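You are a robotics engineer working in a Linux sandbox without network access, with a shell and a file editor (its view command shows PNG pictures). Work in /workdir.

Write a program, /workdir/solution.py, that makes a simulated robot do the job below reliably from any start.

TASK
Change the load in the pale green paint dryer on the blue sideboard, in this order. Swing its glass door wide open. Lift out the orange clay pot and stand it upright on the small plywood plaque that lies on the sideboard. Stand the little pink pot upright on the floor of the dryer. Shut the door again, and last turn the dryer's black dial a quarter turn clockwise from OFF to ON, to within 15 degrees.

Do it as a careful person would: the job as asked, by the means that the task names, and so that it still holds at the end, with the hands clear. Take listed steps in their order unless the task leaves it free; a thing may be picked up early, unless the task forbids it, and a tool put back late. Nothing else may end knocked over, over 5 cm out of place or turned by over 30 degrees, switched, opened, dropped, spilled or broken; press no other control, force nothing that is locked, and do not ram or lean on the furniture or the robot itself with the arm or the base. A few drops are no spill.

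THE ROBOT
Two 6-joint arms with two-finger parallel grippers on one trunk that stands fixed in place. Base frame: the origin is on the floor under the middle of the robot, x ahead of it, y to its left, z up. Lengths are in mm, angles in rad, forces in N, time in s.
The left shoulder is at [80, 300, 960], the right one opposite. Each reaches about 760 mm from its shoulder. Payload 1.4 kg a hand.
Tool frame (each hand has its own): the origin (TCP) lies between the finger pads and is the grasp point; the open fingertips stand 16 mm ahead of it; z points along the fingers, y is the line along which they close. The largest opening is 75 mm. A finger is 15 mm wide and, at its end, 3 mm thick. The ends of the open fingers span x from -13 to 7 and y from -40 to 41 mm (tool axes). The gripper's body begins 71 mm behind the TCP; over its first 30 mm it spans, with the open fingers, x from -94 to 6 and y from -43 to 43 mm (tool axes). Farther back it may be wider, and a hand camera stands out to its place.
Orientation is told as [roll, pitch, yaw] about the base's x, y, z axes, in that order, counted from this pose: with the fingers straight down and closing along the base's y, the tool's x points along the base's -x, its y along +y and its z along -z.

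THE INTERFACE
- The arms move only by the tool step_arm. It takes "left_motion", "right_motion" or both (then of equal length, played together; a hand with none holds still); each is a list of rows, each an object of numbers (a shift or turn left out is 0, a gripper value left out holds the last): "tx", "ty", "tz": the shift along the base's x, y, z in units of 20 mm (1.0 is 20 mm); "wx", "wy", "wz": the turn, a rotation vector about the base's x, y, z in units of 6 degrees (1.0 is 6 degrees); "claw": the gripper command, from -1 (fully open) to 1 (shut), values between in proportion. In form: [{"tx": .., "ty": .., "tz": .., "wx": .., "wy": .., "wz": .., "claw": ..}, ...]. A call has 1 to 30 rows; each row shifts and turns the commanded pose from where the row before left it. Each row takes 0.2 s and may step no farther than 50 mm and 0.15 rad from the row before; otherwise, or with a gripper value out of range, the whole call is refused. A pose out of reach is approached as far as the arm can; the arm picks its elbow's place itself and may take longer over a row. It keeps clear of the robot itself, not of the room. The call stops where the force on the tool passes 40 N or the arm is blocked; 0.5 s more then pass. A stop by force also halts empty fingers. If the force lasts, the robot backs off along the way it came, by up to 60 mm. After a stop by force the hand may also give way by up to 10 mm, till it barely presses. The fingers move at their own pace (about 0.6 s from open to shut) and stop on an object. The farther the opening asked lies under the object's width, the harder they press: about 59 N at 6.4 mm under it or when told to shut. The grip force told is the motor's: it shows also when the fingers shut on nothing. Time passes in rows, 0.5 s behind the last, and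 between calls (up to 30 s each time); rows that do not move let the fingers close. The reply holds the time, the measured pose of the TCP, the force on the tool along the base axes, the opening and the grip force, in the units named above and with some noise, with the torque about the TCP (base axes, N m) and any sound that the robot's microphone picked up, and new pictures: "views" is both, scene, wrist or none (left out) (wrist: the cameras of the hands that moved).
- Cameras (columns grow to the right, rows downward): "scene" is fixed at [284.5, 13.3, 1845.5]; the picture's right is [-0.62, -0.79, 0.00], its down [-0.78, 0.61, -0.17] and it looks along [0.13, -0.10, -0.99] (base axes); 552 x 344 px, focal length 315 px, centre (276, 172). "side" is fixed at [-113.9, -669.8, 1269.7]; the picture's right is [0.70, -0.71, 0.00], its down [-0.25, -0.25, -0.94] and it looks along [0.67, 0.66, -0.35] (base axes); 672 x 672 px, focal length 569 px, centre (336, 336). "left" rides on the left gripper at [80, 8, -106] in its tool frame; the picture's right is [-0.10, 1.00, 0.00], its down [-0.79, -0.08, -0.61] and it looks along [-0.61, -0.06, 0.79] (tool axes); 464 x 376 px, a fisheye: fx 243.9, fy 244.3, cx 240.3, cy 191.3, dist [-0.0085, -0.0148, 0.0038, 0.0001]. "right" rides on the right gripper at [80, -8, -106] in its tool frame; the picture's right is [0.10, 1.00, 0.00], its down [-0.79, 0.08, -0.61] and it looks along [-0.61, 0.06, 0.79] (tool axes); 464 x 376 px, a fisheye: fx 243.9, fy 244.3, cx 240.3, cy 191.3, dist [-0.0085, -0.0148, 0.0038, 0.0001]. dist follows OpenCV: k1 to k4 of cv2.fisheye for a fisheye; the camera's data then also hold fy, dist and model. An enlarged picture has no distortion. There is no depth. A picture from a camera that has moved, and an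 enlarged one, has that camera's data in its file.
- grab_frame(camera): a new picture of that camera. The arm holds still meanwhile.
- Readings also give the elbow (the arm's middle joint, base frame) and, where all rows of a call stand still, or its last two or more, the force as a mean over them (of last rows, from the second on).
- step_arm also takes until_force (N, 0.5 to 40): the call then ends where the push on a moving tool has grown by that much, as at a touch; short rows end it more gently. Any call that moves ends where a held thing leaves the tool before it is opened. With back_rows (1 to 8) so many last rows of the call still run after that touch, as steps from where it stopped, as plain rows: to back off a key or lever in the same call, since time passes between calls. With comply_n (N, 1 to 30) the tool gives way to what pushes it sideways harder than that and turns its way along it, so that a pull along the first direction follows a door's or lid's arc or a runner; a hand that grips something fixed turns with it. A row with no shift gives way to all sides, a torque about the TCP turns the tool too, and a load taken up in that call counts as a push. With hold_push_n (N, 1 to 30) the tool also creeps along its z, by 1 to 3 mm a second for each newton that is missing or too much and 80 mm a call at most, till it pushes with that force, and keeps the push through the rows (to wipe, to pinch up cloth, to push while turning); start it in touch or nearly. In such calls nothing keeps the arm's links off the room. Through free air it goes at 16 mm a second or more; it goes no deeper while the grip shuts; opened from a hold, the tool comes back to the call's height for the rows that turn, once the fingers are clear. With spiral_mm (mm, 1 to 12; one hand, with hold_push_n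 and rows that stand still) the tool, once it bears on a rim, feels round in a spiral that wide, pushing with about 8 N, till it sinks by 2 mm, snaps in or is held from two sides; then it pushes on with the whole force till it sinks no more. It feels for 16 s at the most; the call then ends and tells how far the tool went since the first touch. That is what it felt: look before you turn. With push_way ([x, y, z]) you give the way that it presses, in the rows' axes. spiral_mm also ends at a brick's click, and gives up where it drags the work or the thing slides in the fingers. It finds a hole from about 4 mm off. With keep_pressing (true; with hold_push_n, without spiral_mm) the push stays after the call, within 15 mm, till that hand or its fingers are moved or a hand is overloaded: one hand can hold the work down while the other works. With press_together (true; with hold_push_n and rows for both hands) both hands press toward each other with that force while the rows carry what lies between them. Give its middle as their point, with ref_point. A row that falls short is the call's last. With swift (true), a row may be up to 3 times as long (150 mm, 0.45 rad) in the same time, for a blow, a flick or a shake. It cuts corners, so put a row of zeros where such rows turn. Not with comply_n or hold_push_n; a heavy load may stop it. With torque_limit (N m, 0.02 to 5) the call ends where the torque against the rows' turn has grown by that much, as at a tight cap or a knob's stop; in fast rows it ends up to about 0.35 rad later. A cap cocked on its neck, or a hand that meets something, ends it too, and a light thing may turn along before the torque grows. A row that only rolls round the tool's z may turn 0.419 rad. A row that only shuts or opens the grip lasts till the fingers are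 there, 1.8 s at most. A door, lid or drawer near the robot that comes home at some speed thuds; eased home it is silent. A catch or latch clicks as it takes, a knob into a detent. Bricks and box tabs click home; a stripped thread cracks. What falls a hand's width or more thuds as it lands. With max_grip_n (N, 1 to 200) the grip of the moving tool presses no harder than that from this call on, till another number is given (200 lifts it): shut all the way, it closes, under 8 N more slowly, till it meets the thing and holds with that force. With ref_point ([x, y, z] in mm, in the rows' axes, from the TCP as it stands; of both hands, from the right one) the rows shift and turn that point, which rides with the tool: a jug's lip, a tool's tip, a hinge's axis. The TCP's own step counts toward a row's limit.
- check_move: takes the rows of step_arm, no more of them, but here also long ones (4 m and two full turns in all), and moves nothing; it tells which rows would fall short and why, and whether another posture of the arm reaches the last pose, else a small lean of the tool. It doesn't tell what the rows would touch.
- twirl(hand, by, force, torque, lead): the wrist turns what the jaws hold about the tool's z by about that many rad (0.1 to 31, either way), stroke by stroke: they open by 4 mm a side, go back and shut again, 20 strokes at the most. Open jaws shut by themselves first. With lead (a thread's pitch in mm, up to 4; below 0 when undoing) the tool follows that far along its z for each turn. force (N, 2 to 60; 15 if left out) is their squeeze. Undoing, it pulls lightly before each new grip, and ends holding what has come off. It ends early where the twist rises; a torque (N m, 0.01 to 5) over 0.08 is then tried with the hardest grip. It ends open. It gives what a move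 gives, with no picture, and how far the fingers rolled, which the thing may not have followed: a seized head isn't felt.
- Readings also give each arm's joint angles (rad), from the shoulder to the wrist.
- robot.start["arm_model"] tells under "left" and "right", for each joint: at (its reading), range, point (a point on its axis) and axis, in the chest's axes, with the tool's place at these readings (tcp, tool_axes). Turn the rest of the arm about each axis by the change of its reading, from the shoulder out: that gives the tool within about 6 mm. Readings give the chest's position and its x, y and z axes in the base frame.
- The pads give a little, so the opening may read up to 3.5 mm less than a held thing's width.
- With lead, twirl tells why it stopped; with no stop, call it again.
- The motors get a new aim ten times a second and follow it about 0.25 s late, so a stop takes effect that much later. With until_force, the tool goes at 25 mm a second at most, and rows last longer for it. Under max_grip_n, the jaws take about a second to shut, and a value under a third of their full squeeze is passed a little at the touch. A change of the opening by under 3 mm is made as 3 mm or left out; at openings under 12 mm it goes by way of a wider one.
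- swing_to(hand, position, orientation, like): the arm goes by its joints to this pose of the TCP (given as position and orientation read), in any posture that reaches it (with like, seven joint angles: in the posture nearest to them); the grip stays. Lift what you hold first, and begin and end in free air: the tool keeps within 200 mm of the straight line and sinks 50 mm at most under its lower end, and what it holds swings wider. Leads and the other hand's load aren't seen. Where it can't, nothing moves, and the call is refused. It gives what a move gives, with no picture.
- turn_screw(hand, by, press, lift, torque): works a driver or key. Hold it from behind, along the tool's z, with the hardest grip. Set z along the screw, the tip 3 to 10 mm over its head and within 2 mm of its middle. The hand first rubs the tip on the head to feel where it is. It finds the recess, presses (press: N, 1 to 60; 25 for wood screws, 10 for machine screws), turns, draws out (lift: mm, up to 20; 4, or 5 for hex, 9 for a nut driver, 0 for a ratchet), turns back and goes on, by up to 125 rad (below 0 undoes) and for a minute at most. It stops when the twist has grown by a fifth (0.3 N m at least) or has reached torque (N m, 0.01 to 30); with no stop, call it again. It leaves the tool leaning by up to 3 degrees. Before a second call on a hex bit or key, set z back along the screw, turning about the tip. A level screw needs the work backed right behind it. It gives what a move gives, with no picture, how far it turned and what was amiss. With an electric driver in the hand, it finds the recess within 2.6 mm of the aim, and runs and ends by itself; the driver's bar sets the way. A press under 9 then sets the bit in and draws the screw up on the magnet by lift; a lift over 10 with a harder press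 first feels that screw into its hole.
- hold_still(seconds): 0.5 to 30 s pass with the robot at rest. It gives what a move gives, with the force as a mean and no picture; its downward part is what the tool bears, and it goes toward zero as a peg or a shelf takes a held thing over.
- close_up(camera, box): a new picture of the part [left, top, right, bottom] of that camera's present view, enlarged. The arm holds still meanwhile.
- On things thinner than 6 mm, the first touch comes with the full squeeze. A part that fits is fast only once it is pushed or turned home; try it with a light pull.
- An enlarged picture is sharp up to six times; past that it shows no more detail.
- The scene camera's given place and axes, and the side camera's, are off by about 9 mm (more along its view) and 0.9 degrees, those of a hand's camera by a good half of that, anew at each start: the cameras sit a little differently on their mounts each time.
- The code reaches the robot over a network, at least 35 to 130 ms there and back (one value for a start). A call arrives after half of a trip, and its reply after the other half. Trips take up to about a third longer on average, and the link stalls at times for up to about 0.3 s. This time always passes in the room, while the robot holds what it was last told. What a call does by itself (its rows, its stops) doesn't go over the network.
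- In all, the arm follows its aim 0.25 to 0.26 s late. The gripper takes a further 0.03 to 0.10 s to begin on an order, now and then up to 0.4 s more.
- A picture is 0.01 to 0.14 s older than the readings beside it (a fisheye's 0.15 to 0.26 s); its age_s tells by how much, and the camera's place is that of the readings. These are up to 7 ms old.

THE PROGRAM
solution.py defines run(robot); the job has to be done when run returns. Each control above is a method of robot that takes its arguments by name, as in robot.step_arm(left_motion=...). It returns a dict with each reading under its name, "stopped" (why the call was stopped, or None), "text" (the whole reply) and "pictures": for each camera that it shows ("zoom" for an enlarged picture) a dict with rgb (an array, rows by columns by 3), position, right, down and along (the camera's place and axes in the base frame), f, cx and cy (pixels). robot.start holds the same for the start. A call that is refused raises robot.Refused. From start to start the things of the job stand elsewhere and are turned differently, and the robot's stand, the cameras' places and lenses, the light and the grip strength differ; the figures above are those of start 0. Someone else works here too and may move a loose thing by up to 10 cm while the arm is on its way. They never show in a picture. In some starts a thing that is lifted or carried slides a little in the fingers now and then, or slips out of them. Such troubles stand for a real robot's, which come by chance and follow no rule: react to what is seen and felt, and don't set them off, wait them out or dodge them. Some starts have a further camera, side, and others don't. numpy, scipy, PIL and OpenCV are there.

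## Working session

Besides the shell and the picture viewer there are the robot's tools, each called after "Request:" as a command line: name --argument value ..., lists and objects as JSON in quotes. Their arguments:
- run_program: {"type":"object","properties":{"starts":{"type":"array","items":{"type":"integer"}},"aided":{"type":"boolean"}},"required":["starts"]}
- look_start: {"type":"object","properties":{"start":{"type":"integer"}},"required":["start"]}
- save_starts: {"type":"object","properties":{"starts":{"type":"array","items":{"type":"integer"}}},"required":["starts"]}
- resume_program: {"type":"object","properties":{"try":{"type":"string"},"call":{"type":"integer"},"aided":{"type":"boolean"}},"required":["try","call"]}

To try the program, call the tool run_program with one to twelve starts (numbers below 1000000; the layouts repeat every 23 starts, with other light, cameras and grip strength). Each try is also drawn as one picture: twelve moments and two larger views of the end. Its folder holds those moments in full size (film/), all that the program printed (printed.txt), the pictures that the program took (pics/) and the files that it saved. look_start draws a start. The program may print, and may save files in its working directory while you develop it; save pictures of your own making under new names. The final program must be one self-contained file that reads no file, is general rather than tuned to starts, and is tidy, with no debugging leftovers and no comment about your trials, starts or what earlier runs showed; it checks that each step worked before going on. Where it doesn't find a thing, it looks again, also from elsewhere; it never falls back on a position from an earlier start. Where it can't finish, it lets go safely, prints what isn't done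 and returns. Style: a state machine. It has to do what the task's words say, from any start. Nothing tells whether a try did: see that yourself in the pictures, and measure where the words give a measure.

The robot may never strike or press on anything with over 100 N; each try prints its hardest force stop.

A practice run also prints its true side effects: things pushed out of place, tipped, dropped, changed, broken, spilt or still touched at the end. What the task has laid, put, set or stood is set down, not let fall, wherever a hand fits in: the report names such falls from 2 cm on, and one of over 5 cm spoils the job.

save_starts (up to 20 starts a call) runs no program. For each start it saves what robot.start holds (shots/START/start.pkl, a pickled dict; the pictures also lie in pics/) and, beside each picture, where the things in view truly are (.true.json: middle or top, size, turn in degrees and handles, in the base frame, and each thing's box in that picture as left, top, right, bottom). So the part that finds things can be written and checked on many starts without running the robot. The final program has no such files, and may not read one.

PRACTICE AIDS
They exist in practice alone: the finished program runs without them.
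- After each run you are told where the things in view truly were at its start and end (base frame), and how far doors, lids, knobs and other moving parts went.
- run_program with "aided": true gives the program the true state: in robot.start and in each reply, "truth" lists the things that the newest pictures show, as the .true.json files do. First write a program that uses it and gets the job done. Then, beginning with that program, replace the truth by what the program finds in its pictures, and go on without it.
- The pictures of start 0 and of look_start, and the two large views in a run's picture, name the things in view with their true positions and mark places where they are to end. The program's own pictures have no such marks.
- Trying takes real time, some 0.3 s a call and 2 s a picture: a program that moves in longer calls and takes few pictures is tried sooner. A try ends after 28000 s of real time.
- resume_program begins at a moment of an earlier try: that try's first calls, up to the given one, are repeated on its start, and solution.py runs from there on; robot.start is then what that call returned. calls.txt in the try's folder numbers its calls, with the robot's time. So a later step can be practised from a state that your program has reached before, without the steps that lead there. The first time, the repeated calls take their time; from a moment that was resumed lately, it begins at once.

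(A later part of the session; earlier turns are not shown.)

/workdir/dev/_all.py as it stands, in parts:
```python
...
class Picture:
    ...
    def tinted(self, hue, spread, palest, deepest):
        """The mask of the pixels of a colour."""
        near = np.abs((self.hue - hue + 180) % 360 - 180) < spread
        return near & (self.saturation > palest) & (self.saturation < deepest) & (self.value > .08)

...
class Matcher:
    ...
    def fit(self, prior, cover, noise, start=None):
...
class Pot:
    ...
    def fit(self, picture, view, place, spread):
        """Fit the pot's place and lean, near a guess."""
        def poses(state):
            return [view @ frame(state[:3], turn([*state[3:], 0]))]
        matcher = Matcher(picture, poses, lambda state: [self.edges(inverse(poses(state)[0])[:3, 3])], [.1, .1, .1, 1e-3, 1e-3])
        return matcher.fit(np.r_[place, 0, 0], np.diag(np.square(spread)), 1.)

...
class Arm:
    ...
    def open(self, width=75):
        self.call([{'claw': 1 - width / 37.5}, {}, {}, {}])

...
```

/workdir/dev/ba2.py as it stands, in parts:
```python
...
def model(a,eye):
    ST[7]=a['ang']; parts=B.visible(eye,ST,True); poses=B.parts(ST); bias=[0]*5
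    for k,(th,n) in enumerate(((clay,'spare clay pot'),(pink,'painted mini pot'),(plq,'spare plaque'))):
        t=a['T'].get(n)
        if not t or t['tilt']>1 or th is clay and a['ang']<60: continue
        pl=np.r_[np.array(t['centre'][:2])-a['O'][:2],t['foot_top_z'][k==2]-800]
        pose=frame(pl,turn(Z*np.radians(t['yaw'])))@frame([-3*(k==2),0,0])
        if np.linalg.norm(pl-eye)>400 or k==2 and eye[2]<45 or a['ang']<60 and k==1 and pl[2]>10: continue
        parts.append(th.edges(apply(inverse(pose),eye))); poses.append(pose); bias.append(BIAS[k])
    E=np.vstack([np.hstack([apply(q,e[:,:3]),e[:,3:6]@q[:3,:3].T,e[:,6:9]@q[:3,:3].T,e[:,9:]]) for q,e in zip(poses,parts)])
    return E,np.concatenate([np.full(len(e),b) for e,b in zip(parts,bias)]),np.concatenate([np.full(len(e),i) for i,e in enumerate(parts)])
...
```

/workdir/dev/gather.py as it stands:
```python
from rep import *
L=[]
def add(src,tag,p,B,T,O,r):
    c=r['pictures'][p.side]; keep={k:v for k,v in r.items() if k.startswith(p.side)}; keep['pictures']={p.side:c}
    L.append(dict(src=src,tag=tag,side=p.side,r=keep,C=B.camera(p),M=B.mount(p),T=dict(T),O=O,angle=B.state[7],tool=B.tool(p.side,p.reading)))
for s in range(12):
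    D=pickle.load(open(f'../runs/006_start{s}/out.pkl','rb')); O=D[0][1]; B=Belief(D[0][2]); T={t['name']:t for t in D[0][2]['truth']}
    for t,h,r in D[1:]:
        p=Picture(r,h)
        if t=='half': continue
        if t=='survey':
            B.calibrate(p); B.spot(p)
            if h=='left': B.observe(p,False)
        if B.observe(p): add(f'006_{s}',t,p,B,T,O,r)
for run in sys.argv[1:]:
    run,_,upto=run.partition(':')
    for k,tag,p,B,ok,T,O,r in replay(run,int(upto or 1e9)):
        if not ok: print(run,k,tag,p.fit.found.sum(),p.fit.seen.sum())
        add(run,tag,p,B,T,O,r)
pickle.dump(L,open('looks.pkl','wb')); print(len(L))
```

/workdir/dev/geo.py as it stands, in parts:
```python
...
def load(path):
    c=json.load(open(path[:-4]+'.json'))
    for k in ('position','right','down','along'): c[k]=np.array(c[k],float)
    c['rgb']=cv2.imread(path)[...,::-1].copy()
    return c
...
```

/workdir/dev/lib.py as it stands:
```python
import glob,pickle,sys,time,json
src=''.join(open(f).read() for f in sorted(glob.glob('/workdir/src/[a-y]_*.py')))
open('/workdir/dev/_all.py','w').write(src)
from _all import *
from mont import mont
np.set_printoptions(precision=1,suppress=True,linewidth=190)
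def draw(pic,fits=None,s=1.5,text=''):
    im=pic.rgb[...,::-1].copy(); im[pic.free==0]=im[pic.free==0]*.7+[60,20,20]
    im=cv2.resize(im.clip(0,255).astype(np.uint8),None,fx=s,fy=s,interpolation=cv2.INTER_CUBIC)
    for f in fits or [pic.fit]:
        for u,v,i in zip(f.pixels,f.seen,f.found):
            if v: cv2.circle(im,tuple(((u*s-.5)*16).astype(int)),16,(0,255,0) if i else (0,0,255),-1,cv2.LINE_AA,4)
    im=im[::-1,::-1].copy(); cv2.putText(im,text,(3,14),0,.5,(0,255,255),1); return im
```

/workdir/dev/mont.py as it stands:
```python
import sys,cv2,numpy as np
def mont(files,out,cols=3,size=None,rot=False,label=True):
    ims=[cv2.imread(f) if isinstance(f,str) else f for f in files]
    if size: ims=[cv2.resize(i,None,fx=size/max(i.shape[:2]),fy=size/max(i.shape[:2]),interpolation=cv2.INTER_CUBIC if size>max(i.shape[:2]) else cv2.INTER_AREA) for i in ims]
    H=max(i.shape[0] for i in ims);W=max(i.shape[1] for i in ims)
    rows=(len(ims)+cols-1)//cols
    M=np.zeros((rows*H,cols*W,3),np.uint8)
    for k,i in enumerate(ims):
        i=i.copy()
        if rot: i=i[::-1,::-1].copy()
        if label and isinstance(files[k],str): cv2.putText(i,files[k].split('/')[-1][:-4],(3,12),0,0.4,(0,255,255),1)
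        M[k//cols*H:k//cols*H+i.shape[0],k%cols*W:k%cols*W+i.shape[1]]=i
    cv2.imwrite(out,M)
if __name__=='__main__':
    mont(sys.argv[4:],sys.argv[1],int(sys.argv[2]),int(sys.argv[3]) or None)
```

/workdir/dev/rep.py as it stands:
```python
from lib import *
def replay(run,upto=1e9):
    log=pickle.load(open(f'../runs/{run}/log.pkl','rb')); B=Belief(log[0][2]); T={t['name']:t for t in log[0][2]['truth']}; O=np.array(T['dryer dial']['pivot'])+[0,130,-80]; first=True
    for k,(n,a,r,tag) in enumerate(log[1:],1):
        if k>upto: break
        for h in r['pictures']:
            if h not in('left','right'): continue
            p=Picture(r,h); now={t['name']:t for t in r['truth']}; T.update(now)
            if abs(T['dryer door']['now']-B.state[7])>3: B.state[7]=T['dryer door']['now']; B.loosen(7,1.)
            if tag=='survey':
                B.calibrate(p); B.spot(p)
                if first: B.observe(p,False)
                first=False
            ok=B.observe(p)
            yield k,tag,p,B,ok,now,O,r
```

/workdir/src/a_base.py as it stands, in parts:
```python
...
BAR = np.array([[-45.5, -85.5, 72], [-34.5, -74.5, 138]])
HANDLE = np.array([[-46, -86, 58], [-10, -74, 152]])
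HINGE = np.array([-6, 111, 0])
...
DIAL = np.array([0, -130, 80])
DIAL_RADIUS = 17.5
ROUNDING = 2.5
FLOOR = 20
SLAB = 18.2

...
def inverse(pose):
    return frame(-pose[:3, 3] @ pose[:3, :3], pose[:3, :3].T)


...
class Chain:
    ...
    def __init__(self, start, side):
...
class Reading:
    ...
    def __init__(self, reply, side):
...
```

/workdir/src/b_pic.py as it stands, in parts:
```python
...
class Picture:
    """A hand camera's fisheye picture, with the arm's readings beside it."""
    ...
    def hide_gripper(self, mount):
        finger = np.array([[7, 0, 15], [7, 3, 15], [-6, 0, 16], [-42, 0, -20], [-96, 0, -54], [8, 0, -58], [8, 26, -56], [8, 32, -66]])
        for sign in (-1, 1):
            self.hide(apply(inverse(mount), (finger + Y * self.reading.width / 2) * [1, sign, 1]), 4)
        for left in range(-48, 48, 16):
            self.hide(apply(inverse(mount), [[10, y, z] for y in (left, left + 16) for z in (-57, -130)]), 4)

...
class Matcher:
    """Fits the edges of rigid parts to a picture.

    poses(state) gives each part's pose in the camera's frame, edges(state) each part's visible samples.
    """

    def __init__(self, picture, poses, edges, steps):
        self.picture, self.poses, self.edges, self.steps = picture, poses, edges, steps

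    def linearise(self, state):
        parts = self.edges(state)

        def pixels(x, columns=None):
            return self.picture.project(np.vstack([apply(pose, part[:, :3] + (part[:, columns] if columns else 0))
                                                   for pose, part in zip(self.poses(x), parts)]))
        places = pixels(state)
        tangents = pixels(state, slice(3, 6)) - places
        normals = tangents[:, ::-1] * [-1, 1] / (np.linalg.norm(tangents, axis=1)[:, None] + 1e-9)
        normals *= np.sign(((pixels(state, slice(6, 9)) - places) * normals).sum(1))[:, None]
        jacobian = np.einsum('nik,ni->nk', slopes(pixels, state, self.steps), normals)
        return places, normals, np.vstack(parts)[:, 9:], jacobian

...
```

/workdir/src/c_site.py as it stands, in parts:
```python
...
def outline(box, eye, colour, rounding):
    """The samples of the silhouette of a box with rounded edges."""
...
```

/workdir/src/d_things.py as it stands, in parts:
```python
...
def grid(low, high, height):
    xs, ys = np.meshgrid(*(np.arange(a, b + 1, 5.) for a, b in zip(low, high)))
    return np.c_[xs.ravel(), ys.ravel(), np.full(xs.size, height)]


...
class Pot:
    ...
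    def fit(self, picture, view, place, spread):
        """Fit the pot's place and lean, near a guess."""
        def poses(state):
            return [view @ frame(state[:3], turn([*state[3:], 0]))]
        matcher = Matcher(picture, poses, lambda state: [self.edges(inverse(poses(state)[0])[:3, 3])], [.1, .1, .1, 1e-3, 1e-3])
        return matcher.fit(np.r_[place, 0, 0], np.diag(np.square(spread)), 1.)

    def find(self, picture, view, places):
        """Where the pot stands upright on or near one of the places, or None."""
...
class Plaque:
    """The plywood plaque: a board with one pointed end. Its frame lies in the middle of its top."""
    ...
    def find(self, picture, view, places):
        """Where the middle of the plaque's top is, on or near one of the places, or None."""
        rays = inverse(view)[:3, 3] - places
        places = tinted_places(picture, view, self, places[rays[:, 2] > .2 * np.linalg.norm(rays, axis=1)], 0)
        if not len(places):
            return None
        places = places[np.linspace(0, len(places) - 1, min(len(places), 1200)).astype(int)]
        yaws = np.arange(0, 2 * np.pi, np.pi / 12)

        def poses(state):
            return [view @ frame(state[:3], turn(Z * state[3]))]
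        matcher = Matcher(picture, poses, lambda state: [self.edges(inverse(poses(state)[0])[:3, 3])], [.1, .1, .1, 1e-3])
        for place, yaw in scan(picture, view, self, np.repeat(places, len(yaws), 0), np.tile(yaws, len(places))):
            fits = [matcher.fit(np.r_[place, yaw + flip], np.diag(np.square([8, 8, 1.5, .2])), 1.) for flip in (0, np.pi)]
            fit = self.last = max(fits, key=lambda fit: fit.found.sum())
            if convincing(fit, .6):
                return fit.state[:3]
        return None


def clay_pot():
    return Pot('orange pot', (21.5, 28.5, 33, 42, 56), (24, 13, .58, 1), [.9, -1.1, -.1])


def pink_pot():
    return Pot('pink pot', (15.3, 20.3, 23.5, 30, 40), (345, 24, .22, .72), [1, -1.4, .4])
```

```bash
cd /workdir/src && python - <<'E'
s=open('a_base.py').read()
i=s.index('BODY = '); j=s.index('HANDLE = ')
s=s[:i]+'''BODY = np.array([[0, -170, 8.5], [180, 109.5, 204]])
DISPLAY = np.array([[0, -158, 132.6], [0, -102.2, 151.6]])
CAVITY = np.array([[0, -90.3, 20], [172, 100.2, 191]])
DOOR = np.array([[-9.6, -87.6, 21.2], [-3, 108.5, 192.4]])
PANE = np.array([[-9.6, -72.5, 36.5], [-3, 94.9, 176.7]])
BAR = np.array([[-44.7, -84.8, 72], [-35.3, -75.3, 138]])
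'''+s[j:]
s=s.replace('ROUNDING = 2.5','ROUNDING = 1.4').replace('DIAL_RADIUS = 17.5','DIAL_RADIUS = 17.3').replace('SLAB = 18.2','SLAB = 18.3')
open('a_base.py','w').write(s)
s=open('d_things.py').read()
s=s.replace("(21.5, 28.5, 33, 42, 56)","(18.6, 29, 33, 42, 56.4)").replace("(15.3, 20.3, 23.5, 30, 40)","(13.6, 21.2, 23.9, 30, 40.4)")
s=s.replace("[.1, .1, .1, 1e-3, 1e-3])","[.1, .1, .1, 1e-3, 1e-3], .65)").replace("[.1, .1, .1, 1e-3])","[.1, .1, .1, 1e-3], .3)")
open('d_things.py','w').write(s)
s=open('b_pic.py').read()
s=s.replace("""    def __init__(self, picture, poses, edges, steps):
        self.picture, self.poses, self.edges, self.steps = picture, poses, edges, steps""","""    def __init__(self, picture, poses, edges, steps, inset=0):
        self.picture, self.poses, self.edges, self.steps, self.inset = picture, poses, edges, steps, inset""")
s=s.replace("        return places, normals, np.vstack(parts)","        return places + self.inset * normals, normals, np.vstack(parts)")
s=s.replace("each part's visible samples.\n","each part's visible samples.\n    A shaded thing's colour begins inset pixels inside its true outline.\n")
open('b_pic.py','w').write(s)
E
cd ../dev && python gather.py 008_start0 009_start0 009_start1:160 && cat > t11.py <<'E'
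from lib import *
L=pickle.load(open('looks.pkl','rb')); ims=[]; E={}
for a in L:
    t,h,T,O=a['tag'],a['side'],a['T'],a['O']
    p=Picture(a['r'],h); p.hide_gripper(a['M']); V=inverse(a['C']); line=f"{a['src']} {t} {h}"; fits=[]
    for th,n in ((pink_pot(),'painted mini pot'),(Plaque(),'spare plaque'),(clay_pot(),'spare clay pot')):
        if n not in T: continue
        q=T[n]; isq=n=='spare plaque'; tr=np.r_[np.array(q['centre'][:2])-O[:2],q['foot_top_z'][isq]-800]
        if isq: y=np.radians(q['yaw']); tr-=[3*np.cos(y),3*np.sin(y),0]
        if np.linalg.norm(tr-a['C'][:3,3])>380 or (n=='spare clay pot' and a['angle']<90) or (isq and a['C'][2,3]<50): continue
        f=th.find(p,V,grid(tr[:2]-120,tr[:2]+120,tr[2]))
        if hasattr(th,'last'): fits.append(th.last)
        if f is not None: E.setdefault((th.name,t.split()[0],h),[]).append(np.r_[f-tr,100*th.last.found.sum()/th.last.seen.sum()])
        if f is None or np.abs(f-tr).max()>5: print(line,th.name,None if f is None else f-tr,(int(th.last.found.sum()),int(th.last.seen.sum()),th.last.state[:3]-tr) if hasattr(th,'last') else '')
for k,v in sorted(E.items()): print(*k,len(v),np.mean(v,0),np.std(v,0))
E
python t11.py
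```

```text
191
006_0 handle left pink pot [ 5.  -7.6 -0.4] (44, 50, array([ 5. , -7.6, -0.4]))
006_1 handle left pink pot [ 5.  -7.9  0. ] (46, 50, array([ 5. , -7.9,  0. ]))
006_1 dial right pink pot [ 9.5 -5.3  0.5] (44, 50, array([ 9.5, -5.3,  0.5]))
006_2 pink right plaque None 
006_2 dial right pink pot [ 9.5 -3.5 -1.3] (49, 50, array([ 9.5, -3.5, -1.3]))
006_3 handle left pink pot [ 3.8 -5.7 -0.4] (48, 50, array([ 3.8, -5.7, -0.4]))
006_4 dial right pink pot [ 7.2 -3.7 -1. ] (45, 50, array([ 7.2, -3.7, -1. ]))
006_5 dial right pink pot [15.9 -4.7 -0.9] (49, 50, array([15.9, -4.7, -0.9]))
006_6 handle left pink pot [  9.8 -10.4   0.1] (49, 50, array([  9.8, -10.4,   0.1]))
006_6 plaque right plaque [13.9 -2.2 -3.6] (56, 56, array([13.9, -2.2, -3.6]))
006_6 dial right pink pot [ 6.4 -3.5 -0.7] (48, 50, array([ 6.4, -3.5, -0.7]))
006_8 handle left pink pot [ 10.7 -12.7  -0.3] (40, 50, array([ 10.7, -12.7,  -0.3]))
006_8 pink right plaque None 
006_8 dial right pink pot [ 5.2 -2.2 -0.3] (46, 48, array([ 5.2, -2.2, -0.3]))
006_9 handle left pink pot [  6.2 -11.5  -0.9] (39, 50, array([  6.2, -11.5,  -0.9]))
006_10 handle left pink pot [  6.8 -16.   -1.2] (35, 50, array([  6.8, -16. ,  -1.2]))
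006_10 dial right pink pot [10.  -7.7 -3. ] (26, 33, array([10. , -7.7, -3. ]))
006_11 pink right plaque [ 5.8 -2.8 -2.5] (39, 39, array([ 5.8, -2.8, -2.5]))
006_11 dial right pink pot [13.2 -5.1 -2.6] (40, 48, array([13.2, -5.1, -2.6]))
006_11 dial right plaque None 
008_start0 arc30 left pink pot [ 3.7 -6.  -0. ] (48, 48, array([ 3.7, -6. , -0. ]))
008_start0 mouth left pink pot [  6.2 -16.1  -1.8] (34, 50, array([  6.2, -16.1,  -1.8]))
008_start0 mouth2 left pink pot None (7, 25, array([ 15.8, -36.3,   1.1]))
008_start0 right right plaque None 
008_start0 right2 right pink pot [ 29.1 -15.6  -4.1] (22, 29, array([ 29.1, -15.6,  -4.1]))
008_start0 right2 right plaque None 
009_start0 pre2 spare clay pot left pink pot None (6, 22, array([ 5.2, 15. ,  0. ]))
009_start0 at spare clay pot left pink pot None 
009_start0 held spare clay pot left pink pot None 
009_start0 down spare clay pot left pink pot [ 4.  -8.2  0.5] (42, 50, array([ 4. , -8.2,  0.5]))
009_start0 down spare clay pot left orange pot [-35.1   3.4   0.3] (16, 22, array([-35.1,   3.4,   0.3]))
009_start0 right right plaque None 
009_start0 pre spare clay pot right plaque None 
009_start0 pre2 spare clay pot right pink pot None (7, 24, array([119.1, -65.3,  -0.6]))
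009_start0 pre2 spare clay pot right plaque None 
009_start0 at spare clay pot right pink pot None 
009_start0 at spare clay pot right plaque None 
009_start0 held spare clay pot right pink pot None 
009_start0 held spare clay pot right plaque None 
009_start0 high right pink pot None 
009_start0 high right plaque None 
009_start0 over right orange pot None (19, 49, array([ 77.3, -14.3,   1.6]))
009_start0 down spare clay pot right plaque None (21, 56, array([-1.2, -4.4, -0.8]))
009_start0 put spare clay pot right plaque None (23, 52, array([-16.9,  47.2,  -0.2]))
009_start0 pre painted mini pot right plaque None (6, 28, array([-30.5, -37.3,  -0.6]))
009_start0 pre2 painted mini pot right plaque [-19.4   2.5   0.4] (25, 35, array([-19.4,   2.5,   0.4]))
009_start0 at painted mini pot right pink pot None (18, 50, array([72. , 15.6,  2.4]))
009_start0 at painted mini pot right orange pot None (4, 38, array([-18.3,  60.9,   0.1]))
009_start0 held painted mini pot right orange pot None (24, 58, array([118.5,   4.8,   1. ]))
009_start0 above painted mini pot right orange pot None 
009_start0 down painted mini pot right orange pot None 
009_start0 down painted mini pot left pink pot None (11, 21, array([-50.3,  18.8,   1.1]))
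009_start0 shut left pink pot [57.1  7.5  1.5] (38, 50, array([57.1,  7.5,  1.5]))
009_start0 shut2 left pink pot [117.8   2.7   3.7] (38, 50, array([117.8,   2.7,   3.7]))
009_start0 dial1 right pink pot [115.   75.8   7.1] (32, 50, array([115. ,  75.8,   7.1]))
009_start0 dial2 right pink pot None (10, 50, array([118.7,  86.2,   0.1]))
009_start0 dial3 right pink pot None (27, 50, array([-3.3, -2.6,  0.1]))
009_start0 turn30 right pink pot None (11, 50, array([118.5,  59.8,   0.3]))
009_start0 turn60 right pink pot [-28.9 -12.2  -0.2] (19, 29, array([-28.9, -12.2,  -0.2]))
009_start0 turn60 right plaque None 
009_start0 turn90 right pink pot [37.3 12.9 -1.2] (30, 30, array([37.3, 12.9, -1.2]))
009_start0 turn90 right plaque None 
009_start0 turn98 right pink pot [40.5 14.4 -1.2] (30, 33, array([40.5, 14.4, -1.2]))
009_start0 turn98 right plaque None 
009_start1 survey right plaque None (16, 17, array([0.1, 5.1, 0. ]))
009_start1 pre left pink pot [ 6.3 -8.5 -0.8] (40, 48, array([ 6.3, -8.5, -0.8]))
009_start1 pre2 spare clay pot left pink pot [ 29.5 -68.8   0.8] (20, 29, array([ 29.5, -68.8,   0.8]))
009_start1 at spare clay pot left pink pot None 
009_start1 held spare clay pot left pink pot None 
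009_start1 pre2 spare clay pot right pink pot None 
009_start1 at spare clay pot right pink pot None 
009_start1 held spare clay pot right pink pot None 
009_start1 high right pink pot None 
009_start1 put spare clay pot right pink pot [6.7 5.4 0.6] (47, 50, array([6.7, 5.4, 0.6]))
009_start1 at painted mini pot right pink pot [ 8.1  3.8 -0.5] (33, 46, array([ 8.1,  3.8, -0.5]))
009_start1 put painted mini pot right orange pot None 
009_start1 at painted mini pot left pink pot None (15, 50, array([ 81.2, -37.1,  -2.2]))
orange pot above left 2 [ 0.1 -0.6  0.1 92.6] [0.3 0.3 0.1 0.3]
orange pot above right 2 [ 0.4  0.7 -0.2 81.5] [ 0.6  0.9  0.1 18.5]
orange pot at left 3 [ 1.3 -0.2  0.1 94.8] [0.2 0.8 0.8 1.9]
orange pot at right 2 [-0.9  0.2  0.2 95.1] [0.7 0.6 0.6 3.1]
orange pot down left 2 [-16.8   1.4   0.8  83.9] [18.3  2.   0.5 11.1]
orange pot down right 2 [ 1.4  1.2  0.  83.3] [ 0.8  0.7  0.2 16.7]
orange pot front left 4 [-0.8  0.4  0.  95.7] [0.5 0.2 0.3 3.6]
orange pot held left 2 [ 1.1 -1.   0.2 92.1] [0.3 0.3 0.1 2.9]
orange pot held right 2 [-0.9  0.6  0.8 99. ] [0.1 0.3 0.4 1. ]
orange pot high right 2 [-0.5  0.7  1.4 96.9] [0.3 0.3 0.9 3.1]
orange pot mouth left 1 [-2.7  0.9  0.1 93.1] [0. 0. 0. 0.]
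orange pot mouth2 left 1 [-0.9  0.1 -0.1 91.4] [0. 0. 0. 0.]
orange pot pre left 3 [-2.4  0.7  0.3 94.1] [1.3 0.3 0.2 3.1]
orange pot pre right 3 [-1.  -0.5  0.6 94.2] [2.  0.6 1.1 6.9]
orange pot pre2 left 3 [-0.7 -0.4  0.  88.9] [1.2 0.3 0.6 4.1]
orange pot pre2 right 3 [-1.5 -0.2  0.6 90.9] [ 0.7  0.5  0.5 10.3]
orange pot put left 2 [-1.1 -0.4  0.4 97.4] [0.4 0.  0.1 0.9]
orange pot put right 1 [-0.2 -0.7  0.8 67.2] [0. 0. 0. 0.]
orange pot right right 3 [-1.2 -0.1  0.5 98.2] [0.1 0.2 0.1 1.5]
orange pot right2 right 1 [-0.9  0.   0.6 93.1] [0. 0. 0. 0.]
orange pot see right 1 [ 1.6 -0.1 -1.1 83.9] [0. 0. 0. 0.]
pink pot above left 3 [ 0.6 -1.1  0.2 93.6] [0.5 0.9 0.3 3.1]
pink pot above right 4 [ 2.2  1.1 -0.3 95.6] [1.5 0.6 0.2 2.5]
pink pot arc10 left 1 [ 0.4 -1.3  0.5 97.9] [0. 0. 0. 0.]
pink pot arc30 left 1 [  3.7  -6.   -0.  100. ] [0. 0. 0. 0.]
pink pot arc4 left 1 [ 1.3 -2.6  2.  97.9] [0. 0. 0. 0.]
pink pot at left 2 [ 1.7 -1.1  0.9 83.9] [1.5 0.4 0.6 9.9]
pink pot at right 1 [ 8.1  3.8 -0.5 71.7] [0. 0. 0. 0.]
pink pot dial right 12 [ 6.9 -3.3 -0.7 89.3] [4.7 2.1 1.1 7.8]
pink pot dial1 right 1 [115.   75.8   7.1  64. ] [0. 0. 0. 0.]
pink pot down left 2 [ 3.1 -6.2  0.6 91. ] [0.9 2.  0.2 7. ]
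pink pot down right 4 [ 1.9  0.7  0.2 90.5] [1.5 0.6 0.3 8.5]
pink pot front left 4 [ 0.9 -1.  -0.4 98.4] [1.  0.6 0.5 0.9]
pink pot handle left 10 [ 4.1 -6.8  0.1 85.2] [ 4.6  6.1  0.8 10.9]
pink pot held left 2 [ 0.5 -1.   0.4 97.9] [0.3 0.1 0.1 2.1]
pink pot held right 2 [ 2.3  0.8 -0.7 85.9] [0.3 0.5 0.  8.2]
pink pot mouth left 1 [  6.2 -16.1  -1.8  68. ] [0. 0. 0. 0.]
pink pot near left 2 [ 1.3 -1.6 -0.5 99. ] [0.5 0.4 0.2 1. ]
pink pot over right 2 [-0.4 -0.7 -0.4 99. ] [0.2 0.2 0.1 1. ]
pink pot pink right 12 [ 0.8  0.6 -0.5 98.7] [0.4 0.4 0.4 2.4]
pink pot plaque right 9 [ 1.4  1.  -0.2 99.3] [0.9 0.6 0.4 1.4]
pink pot pre left 7 [ 0.7 -0.6  0.6 92.4] [2.7 4.2 0.7 6.2]
pink pot pre right 4 [ 2.5 -0.3 -0.2 98.5] [0.9 2.  0.4 2.6]
pink pot pre2 left 4 [  8.4 -17.7   0.8  87.7] [12.2 29.5  0.2 11.2]
pink pot pre2 right 2 [ 2.   1.3  0.1 87.5] [0.4 0.4 0.  2.1]
pink pot put left 2 [-2.   1.4  0.5 93. ] [1.1 2.1 0.6 5. ]
pink pot put right 4 [ 2.8  1.5  0.9 98. ] [2.5 2.3 0.4 2.4]
pink pot right right 3 [  1.6  -0.5  -0.8 100. ] [1.  0.6 0.2 0. ]
pink pot right2 right 1 [ 29.1 -15.6  -4.1  75.9] [0. 0. 0. 0.]
pink pot see right 2 [ 1.6  1.2 -0.2 97.9] [0.3 0.1 0.  0. ]
pink pot shut left 1 [57.1  7.5  1.5 76. ] [0. 0. 0. 0.]
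pink pot shut2 left 1 [117.8   2.7   3.7  76. ] [0. 0. 0. 0.]
pink pot survey right 1 [  0.8   0.6  -0.7 100. ] [0. 0. 0. 0.]
pink pot top right 6 [-0.7  0.1 -0.1 98.5] [0.5 0.3 0.3 1.7]
pink pot turn60 right 1 [-28.9 -12.2  -0.2  65.5] [0. 0. 0. 0.]
pink pot turn90 right 1 [ 37.3  12.9  -1.2 100. ] [0. 0. 0. 0.]
pink pot turn98 right 1 [40.5 14.4 -1.2 90.9] [0. 0. 0. 0.]
plaque above right 2 [-0.8 -0.8 -0.  90.2] [0.1 0.3 0.1 2.7]
plaque down right 1 [-0.  -0.3  0.3 98.2] [0. 0. 0. 0.]
plaque over right 2 [-0.2 -0.9 -0.5 98.2] [0.5 0.7 0.1 0. ]
plaque pink right 10 [ 0.5  0.1 -0.1 97.4] [1.9 1.4 1.  4.9]
plaque plaque right 12 [ 1.1 -0.4  0.3 96.6] [4.  0.8 1.3 3.2]
plaque pre right 1 [-1.4  1.1  0.8 88.6] [0. 0. 0. 0.]
plaque pre2 right 1 [-19.4   2.5   0.4  71.4] [0. 0. 0. 0.]
plaque see right 2 [-0.5  0.3  0.5 88.4] [ 0.6  0.   0.2 11.6]
plaque survey right 2 [ 1.3  0.9  0.6 94.8] [0.4 0.  0.7 5.2]
plaque top right 8 [-0.1 -0.9  0.4 95.3] [1.3 0.8 0.9 5. ]
```

```bash
cd /workdir/dev && cat > t12.py <<'E'
from lib import *
L=pickle.load(open('looks.pkl','rb')); ims=[]
W=[('009_start0','at painted mini pot','right',0),('009_start1','at painted mini pot','right',0),('009_start1','at painted mini pot','left',0),('009_start0','down painted mini pot','left',0),('009_start0','down spare clay pot','left',1),('009_start0','over','right',1),('009_start0','put spare clay pot','right',1),('009_start0','above spare clay pot','right',1),('006_6','plaque','right',2)]
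for src,t,h,k in W:
    a=[a for a in L if (a['src'],a['tag'],a['side'])==(src,t,h)][0]; T,O=a['T'],a['O']
    p=Picture(a['r'],h); p.hide_gripper(a['M']); V=inverse(a['C'])
    th,n=((pink_pot(),'painted mini pot'),(clay_pot(),'spare clay pot'),(Plaque(),'spare plaque'))[k]
    q=T[n]; tr=np.r_[np.array(q['centre'][:2])-O[:2],q['foot_top_z'][k==2]-800]
    if k==2: th.find(p,V,grid(tr[:2]-120,tr[:2]+120,tr[2])); f=th.last
    else: f=th.fit(p,V,tr,[8,8,1.5,.01,.01])
    print(src,t,f.state[:3]-tr,f.found.sum(),f.seen.sum())
    A=draw(p,[f],1.5,t)[170:470,180:520]; m=p.tinted(*th.tint); p.rgb[m]=(0,255,255); ims+=[A,draw(p,[f],1.5,t)[170:470,180:520]]
mont(ims,'a.png',6)
E
python t12.py
```

```text
009_start0 at painted mini pot [ 4.4  2.3 -0.6] 27 45
009_start1 at painted mini pot [ 6.9  3.4 -0.5] 35 46
009_start1 at painted mini pot [ 3.3 -1.2  1.7] 32 50
009_start0 down painted mini pot [ 2.6 -1.4  0.1] 20 34
009_start0 down spare clay pot [-0.6 -0.8 -0.3] 28 28
009_start0 over [-9.8  1.2 -0.4] 21 42
009_start0 put spare clay pot [-0.6 -0.7  0.8] 39 58
009_start0 above spare clay pot [ 1.  -0.2 -0.4] 29 46
006_6 plaque [11.6 -0.4 -3.7] 56 56
```

View /workdir/dev/a.png

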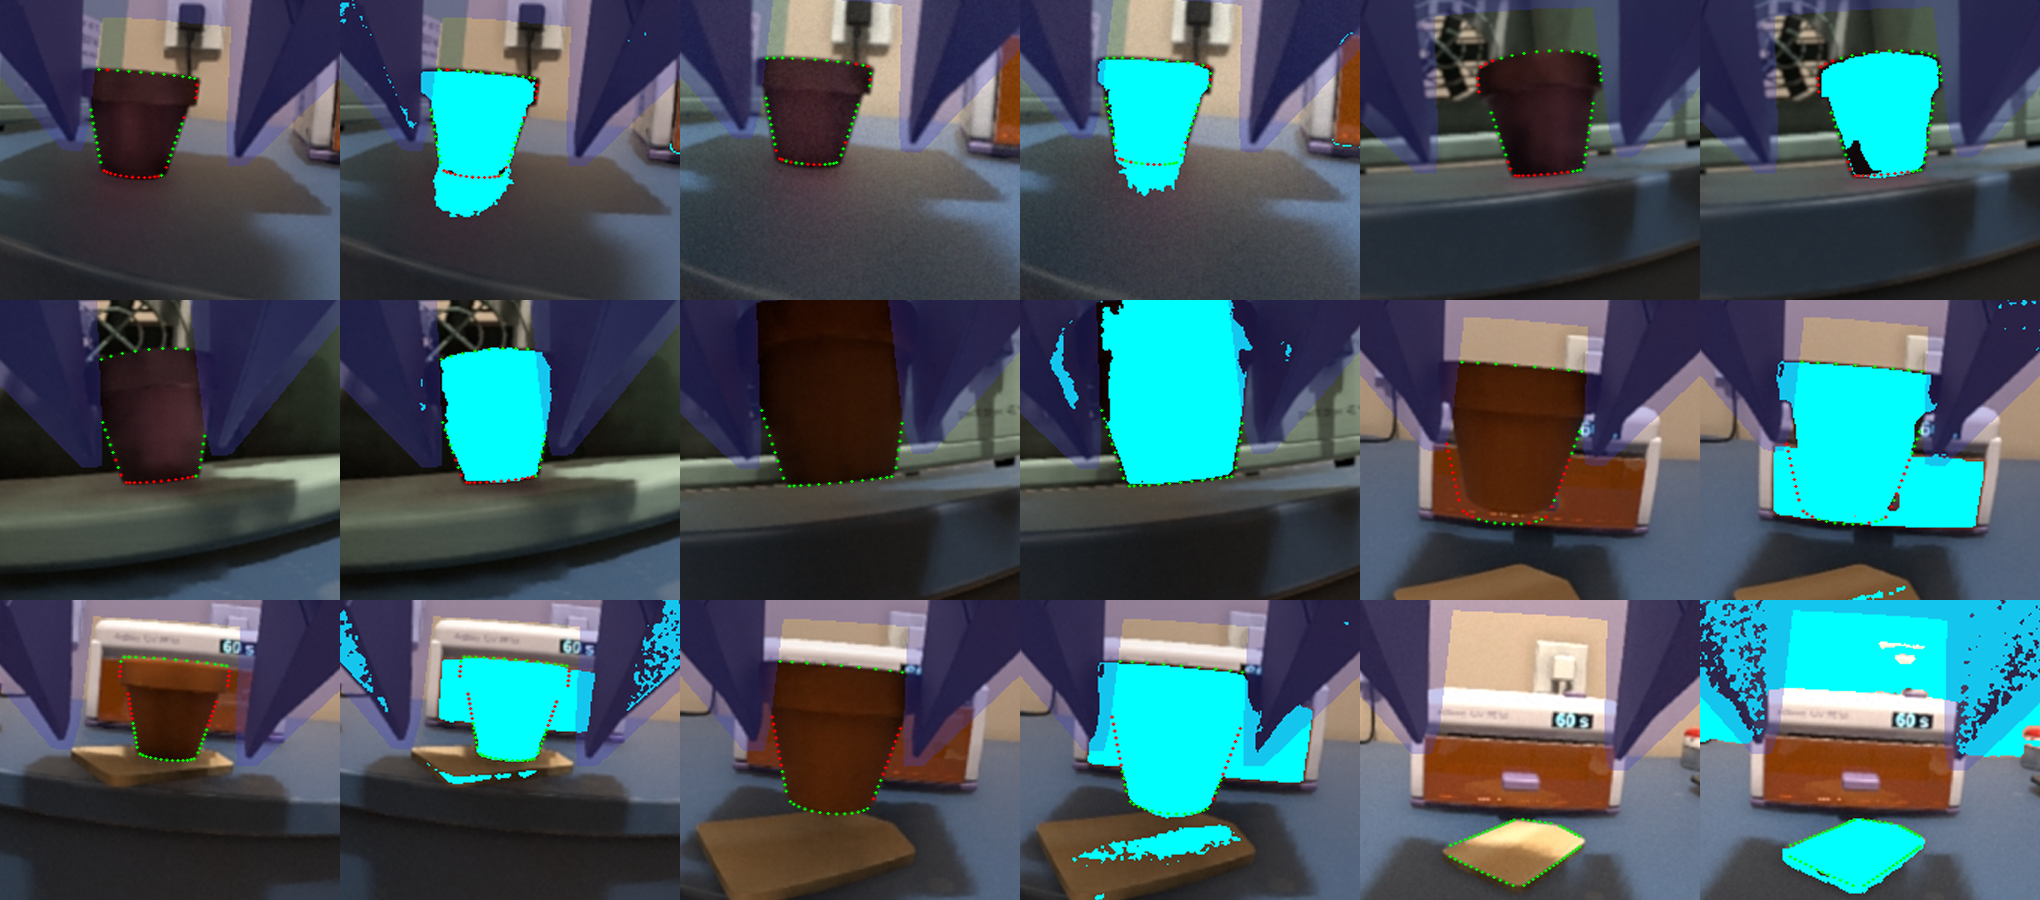

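```bash
cd /workdir; ls; ls src dev runs; wc -l src/*.py; cat src/a_base.py
```

```text
dev
pics
runs
shots
solution.py
src
start0
dev:
_all.py
a.png
allr.pkl
allr2.pkl
b.png
ba.py
ba2.py
collect6.py
fit.py
gather.py
geo.py
kin.py
lay.py
lib.py
looks.pkl
m0.png
m1.png
mk.sh
mont.py
par.pkl
rep.py
t1.py
t10.py
t11.py
t12.py
t2.py
t3.py
t4.py
t5.py
t6.py
t7.py
t8.py
t9.py
v1.py
v2.py
v3.py
v4.py
v5.py
x1.py
x2.py

runs:
003_start0
004_start0
005_start0
005_start1
005_start2
006_start0
006_start1
006_start10
006_start11
006_start2
006_start3
006_start4
006_start5
006_start6
006_start7
006_start8
006_start9
007_start0
008_start0
009_start0
009_start1

src:
a_base.py
b_pic.py
c_site.py
d_things.py
e_arm.py
z_dev.py
  154 src/a_base.py
  173 src/b_pic.py
  175 src/c_site.py
  139 src/d_things.py
   98 src/e_arm.py
   15 src/z_dev.py
  754 total
"""Change the load in the paint dryer and switch it on.

Lengths are in mm. The site frame stands on the sideboard under the dryer's front face: x leads into the
dryer, y to the left, z up. The joints' readings are some degrees off, so each look fits the dryer's known
edges to a hand camera's picture and corrects a filter over the site's place and the joints' offsets.
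"""
from collections import namedtuple

import cv2
import numpy as np
from scipy import ndimage
from scipy.optimize import least_squares
from scipy.spatial.transform import Rotation

X, Y, Z = np.eye(3)

# The dryer, in the site frame; a box is its lowest and its highest corner.
BODY = np.array([[0, -170, 8.5], [180, 109.5, 204]])
DISPLAY = np.array([[0, -158, 132.6], [0, -102.2, 151.6]])
CAVITY = np.array([[0, -90.3, 20], [172, 100.2, 191]])
DOOR = np.array([[-9.6, -87.6, 21.2], [-3, 108.5, 192.4]])
PANE = np.array([[-9.6, -72.5, 36.5], [-3, 94.9, 176.7]])
BAR = np.array([[-44.7, -84.8, 72], [-35.3, -75.3, 138]])
HANDLE = np.array([[-46, -86, 58], [-10, -74, 152]])
HINGE = np.array([-6, 111, 0])
GRIP = np.array([-40, -80, 98])
DIAL = np.array([0, -130, 80])
DIAL_RADIUS = 17.3
ROUNDING = 1.4
FLOOR = 20
SLAB = 18.3

# Weights on red, green and blue that bring out one side of an edge.
BRIGHT = np.array([.33, .34, .33])
GREEN = np.array([-.7, 1.4, -.7])
BLUE = np.array([-.7, 0, .7])
CREAM = np.array([1, -.3, 0])
UNTINTED = np.array([.1, -1.1, 1])


class Trouble(Exception):
    """A step could not be done."""


# ---------------------------------------------------------------- geometry

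def turn(vector):
    return cv2.Rodrigues(np.asarray(vector, float))[0]


def frame(place=(0, 0, 0), axes=np.eye(3)):
    pose = np.eye(4)
    pose[:3, :3], pose[:3, 3] = axes, place
    return pose


def about(point, vector):
    axes = turn(vector)
    return frame(point - axes @ point, axes)


def inverse(pose):
    return frame(-pose[:3, 3] @ pose[:3, :3], pose[:3, :3].T)


def apply(pose, points):
    return np.asarray(points) @ pose[:3, :3].T + pose[:3, 3]


def gap(start, end):
    """The shift and the rotation vector that lead from one pose to another."""
    return np.r_[end[:3, 3] - start[:3, 3], Rotation.from_matrix(end[:3, :3] @ start[:3, :3].T).as_rotvec()]


def moved(pose, step):
    return frame(pose[:3, 3] + step[:3], turn(step[3:]) @ pose[:3, :3])


def aim(place, yaw, pitch):
    """A tool pose whose fingers close level and point along yaw, pitched down; both in degrees."""
    return frame(place, turn(Z * np.radians(yaw)) @ turn(Y * np.radians(pitch + 90)))


def slopes(function, x, steps):
    """The numerical Jacobian of a function."""
    value = function(x)
    return np.stack([(function(x + step) - value) / step.sum() for step in np.diag(steps)], -1)


def behind(eye, points, box):
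    """Which of the points a box hides from the eye."""
    span = (box[:, None] - eye) / (points - eye + 1e-9)
    enters, leaves = span.min(0).max(1), span.max(0).min(1)
    return (enters < np.minimum(leaves, 1)) & (leaves > 0)


class Chain:
    """One arm's kinematics in the base frame."""
    JOINTS = [0, 1, 3, 4, 5, 6]
    LEAST_ELBOW = .45

    def __init__(self, start, side):
        model = start['arm_model'][side]
        self.rest, self.range, self.points, axes = (np.array(model[key], float)[self.JOINTS]
                                                    for key in ('at', 'range', 'point', 'axis'))
        self.range += [.03, -.03]
        self.range[2, 0] = self.LEAST_ELBOW
        self.axes = axes / np.linalg.norm(axes, axis=1)[:, None]
        self.chest = frame(start['chest position'], square(start['chest axes']))
        self.tool = frame(model['tcp'], square(model['tool_axes']))

    def links(self, joints):
        poses = [self.chest]
        for point, axis, angle in zip(self.points, self.axes, joints - self.rest):
            poses.append(poses[-1] @ about(point, axis * angle))
        return poses

    def forward(self, joints):
        return self.links(joints)[-1] @ self.tool

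    def solve(self, pose, joints, offsets):
        """The readings at which joints with these offsets bring the tool to a pose; None if out of reach."""
        lever = np.array([1, 1, 1, 150, 150, 150])
        for _ in range(40):
            links = self.links(joints + offsets)
            tool = links[-1] @ self.tool
            error = gap(tool, pose) * lever
            if np.abs(error).max() < .05:
                return joints
            axes = np.array([link[:3, :3] @ axis for link, axis in zip(links, self.axes)])
            points = np.array([apply(link, point) for link, point in zip(links, self.points)])
            jacobian = np.hstack([np.cross(axes, tool[:3, 3] - points), axes]) * lever
            step = np.linalg.solve(jacobian @ jacobian.T + 20 * np.eye(6), jacobian @ error)
            joints = np.clip(joints + step * min(1, .4 / np.abs(step).max()), *self.range.T)
        return None


def square(rows):
    """The rotation nearest to three axes given as rows."""
    left, _, right = np.linalg.svd(np.array(rows, float).T)
    return left @ right


class Reading:
    """What one reply tells of one arm."""

    def __init__(self, reply, side):
        axes = Rotation.from_euler('xyz', reply[side + '_orientation']).as_matrix() @ np.diag([-1, 1, -1])
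        self.pose = frame(reply[side + '_position'], axes)
        self.joints = np.array(reply[side + '_joint angles'])[Chain.JOINTS]
        self.width = reply[side + '_grip_width']
        self.force = np.array(reply[side + '_contact_force'])
```

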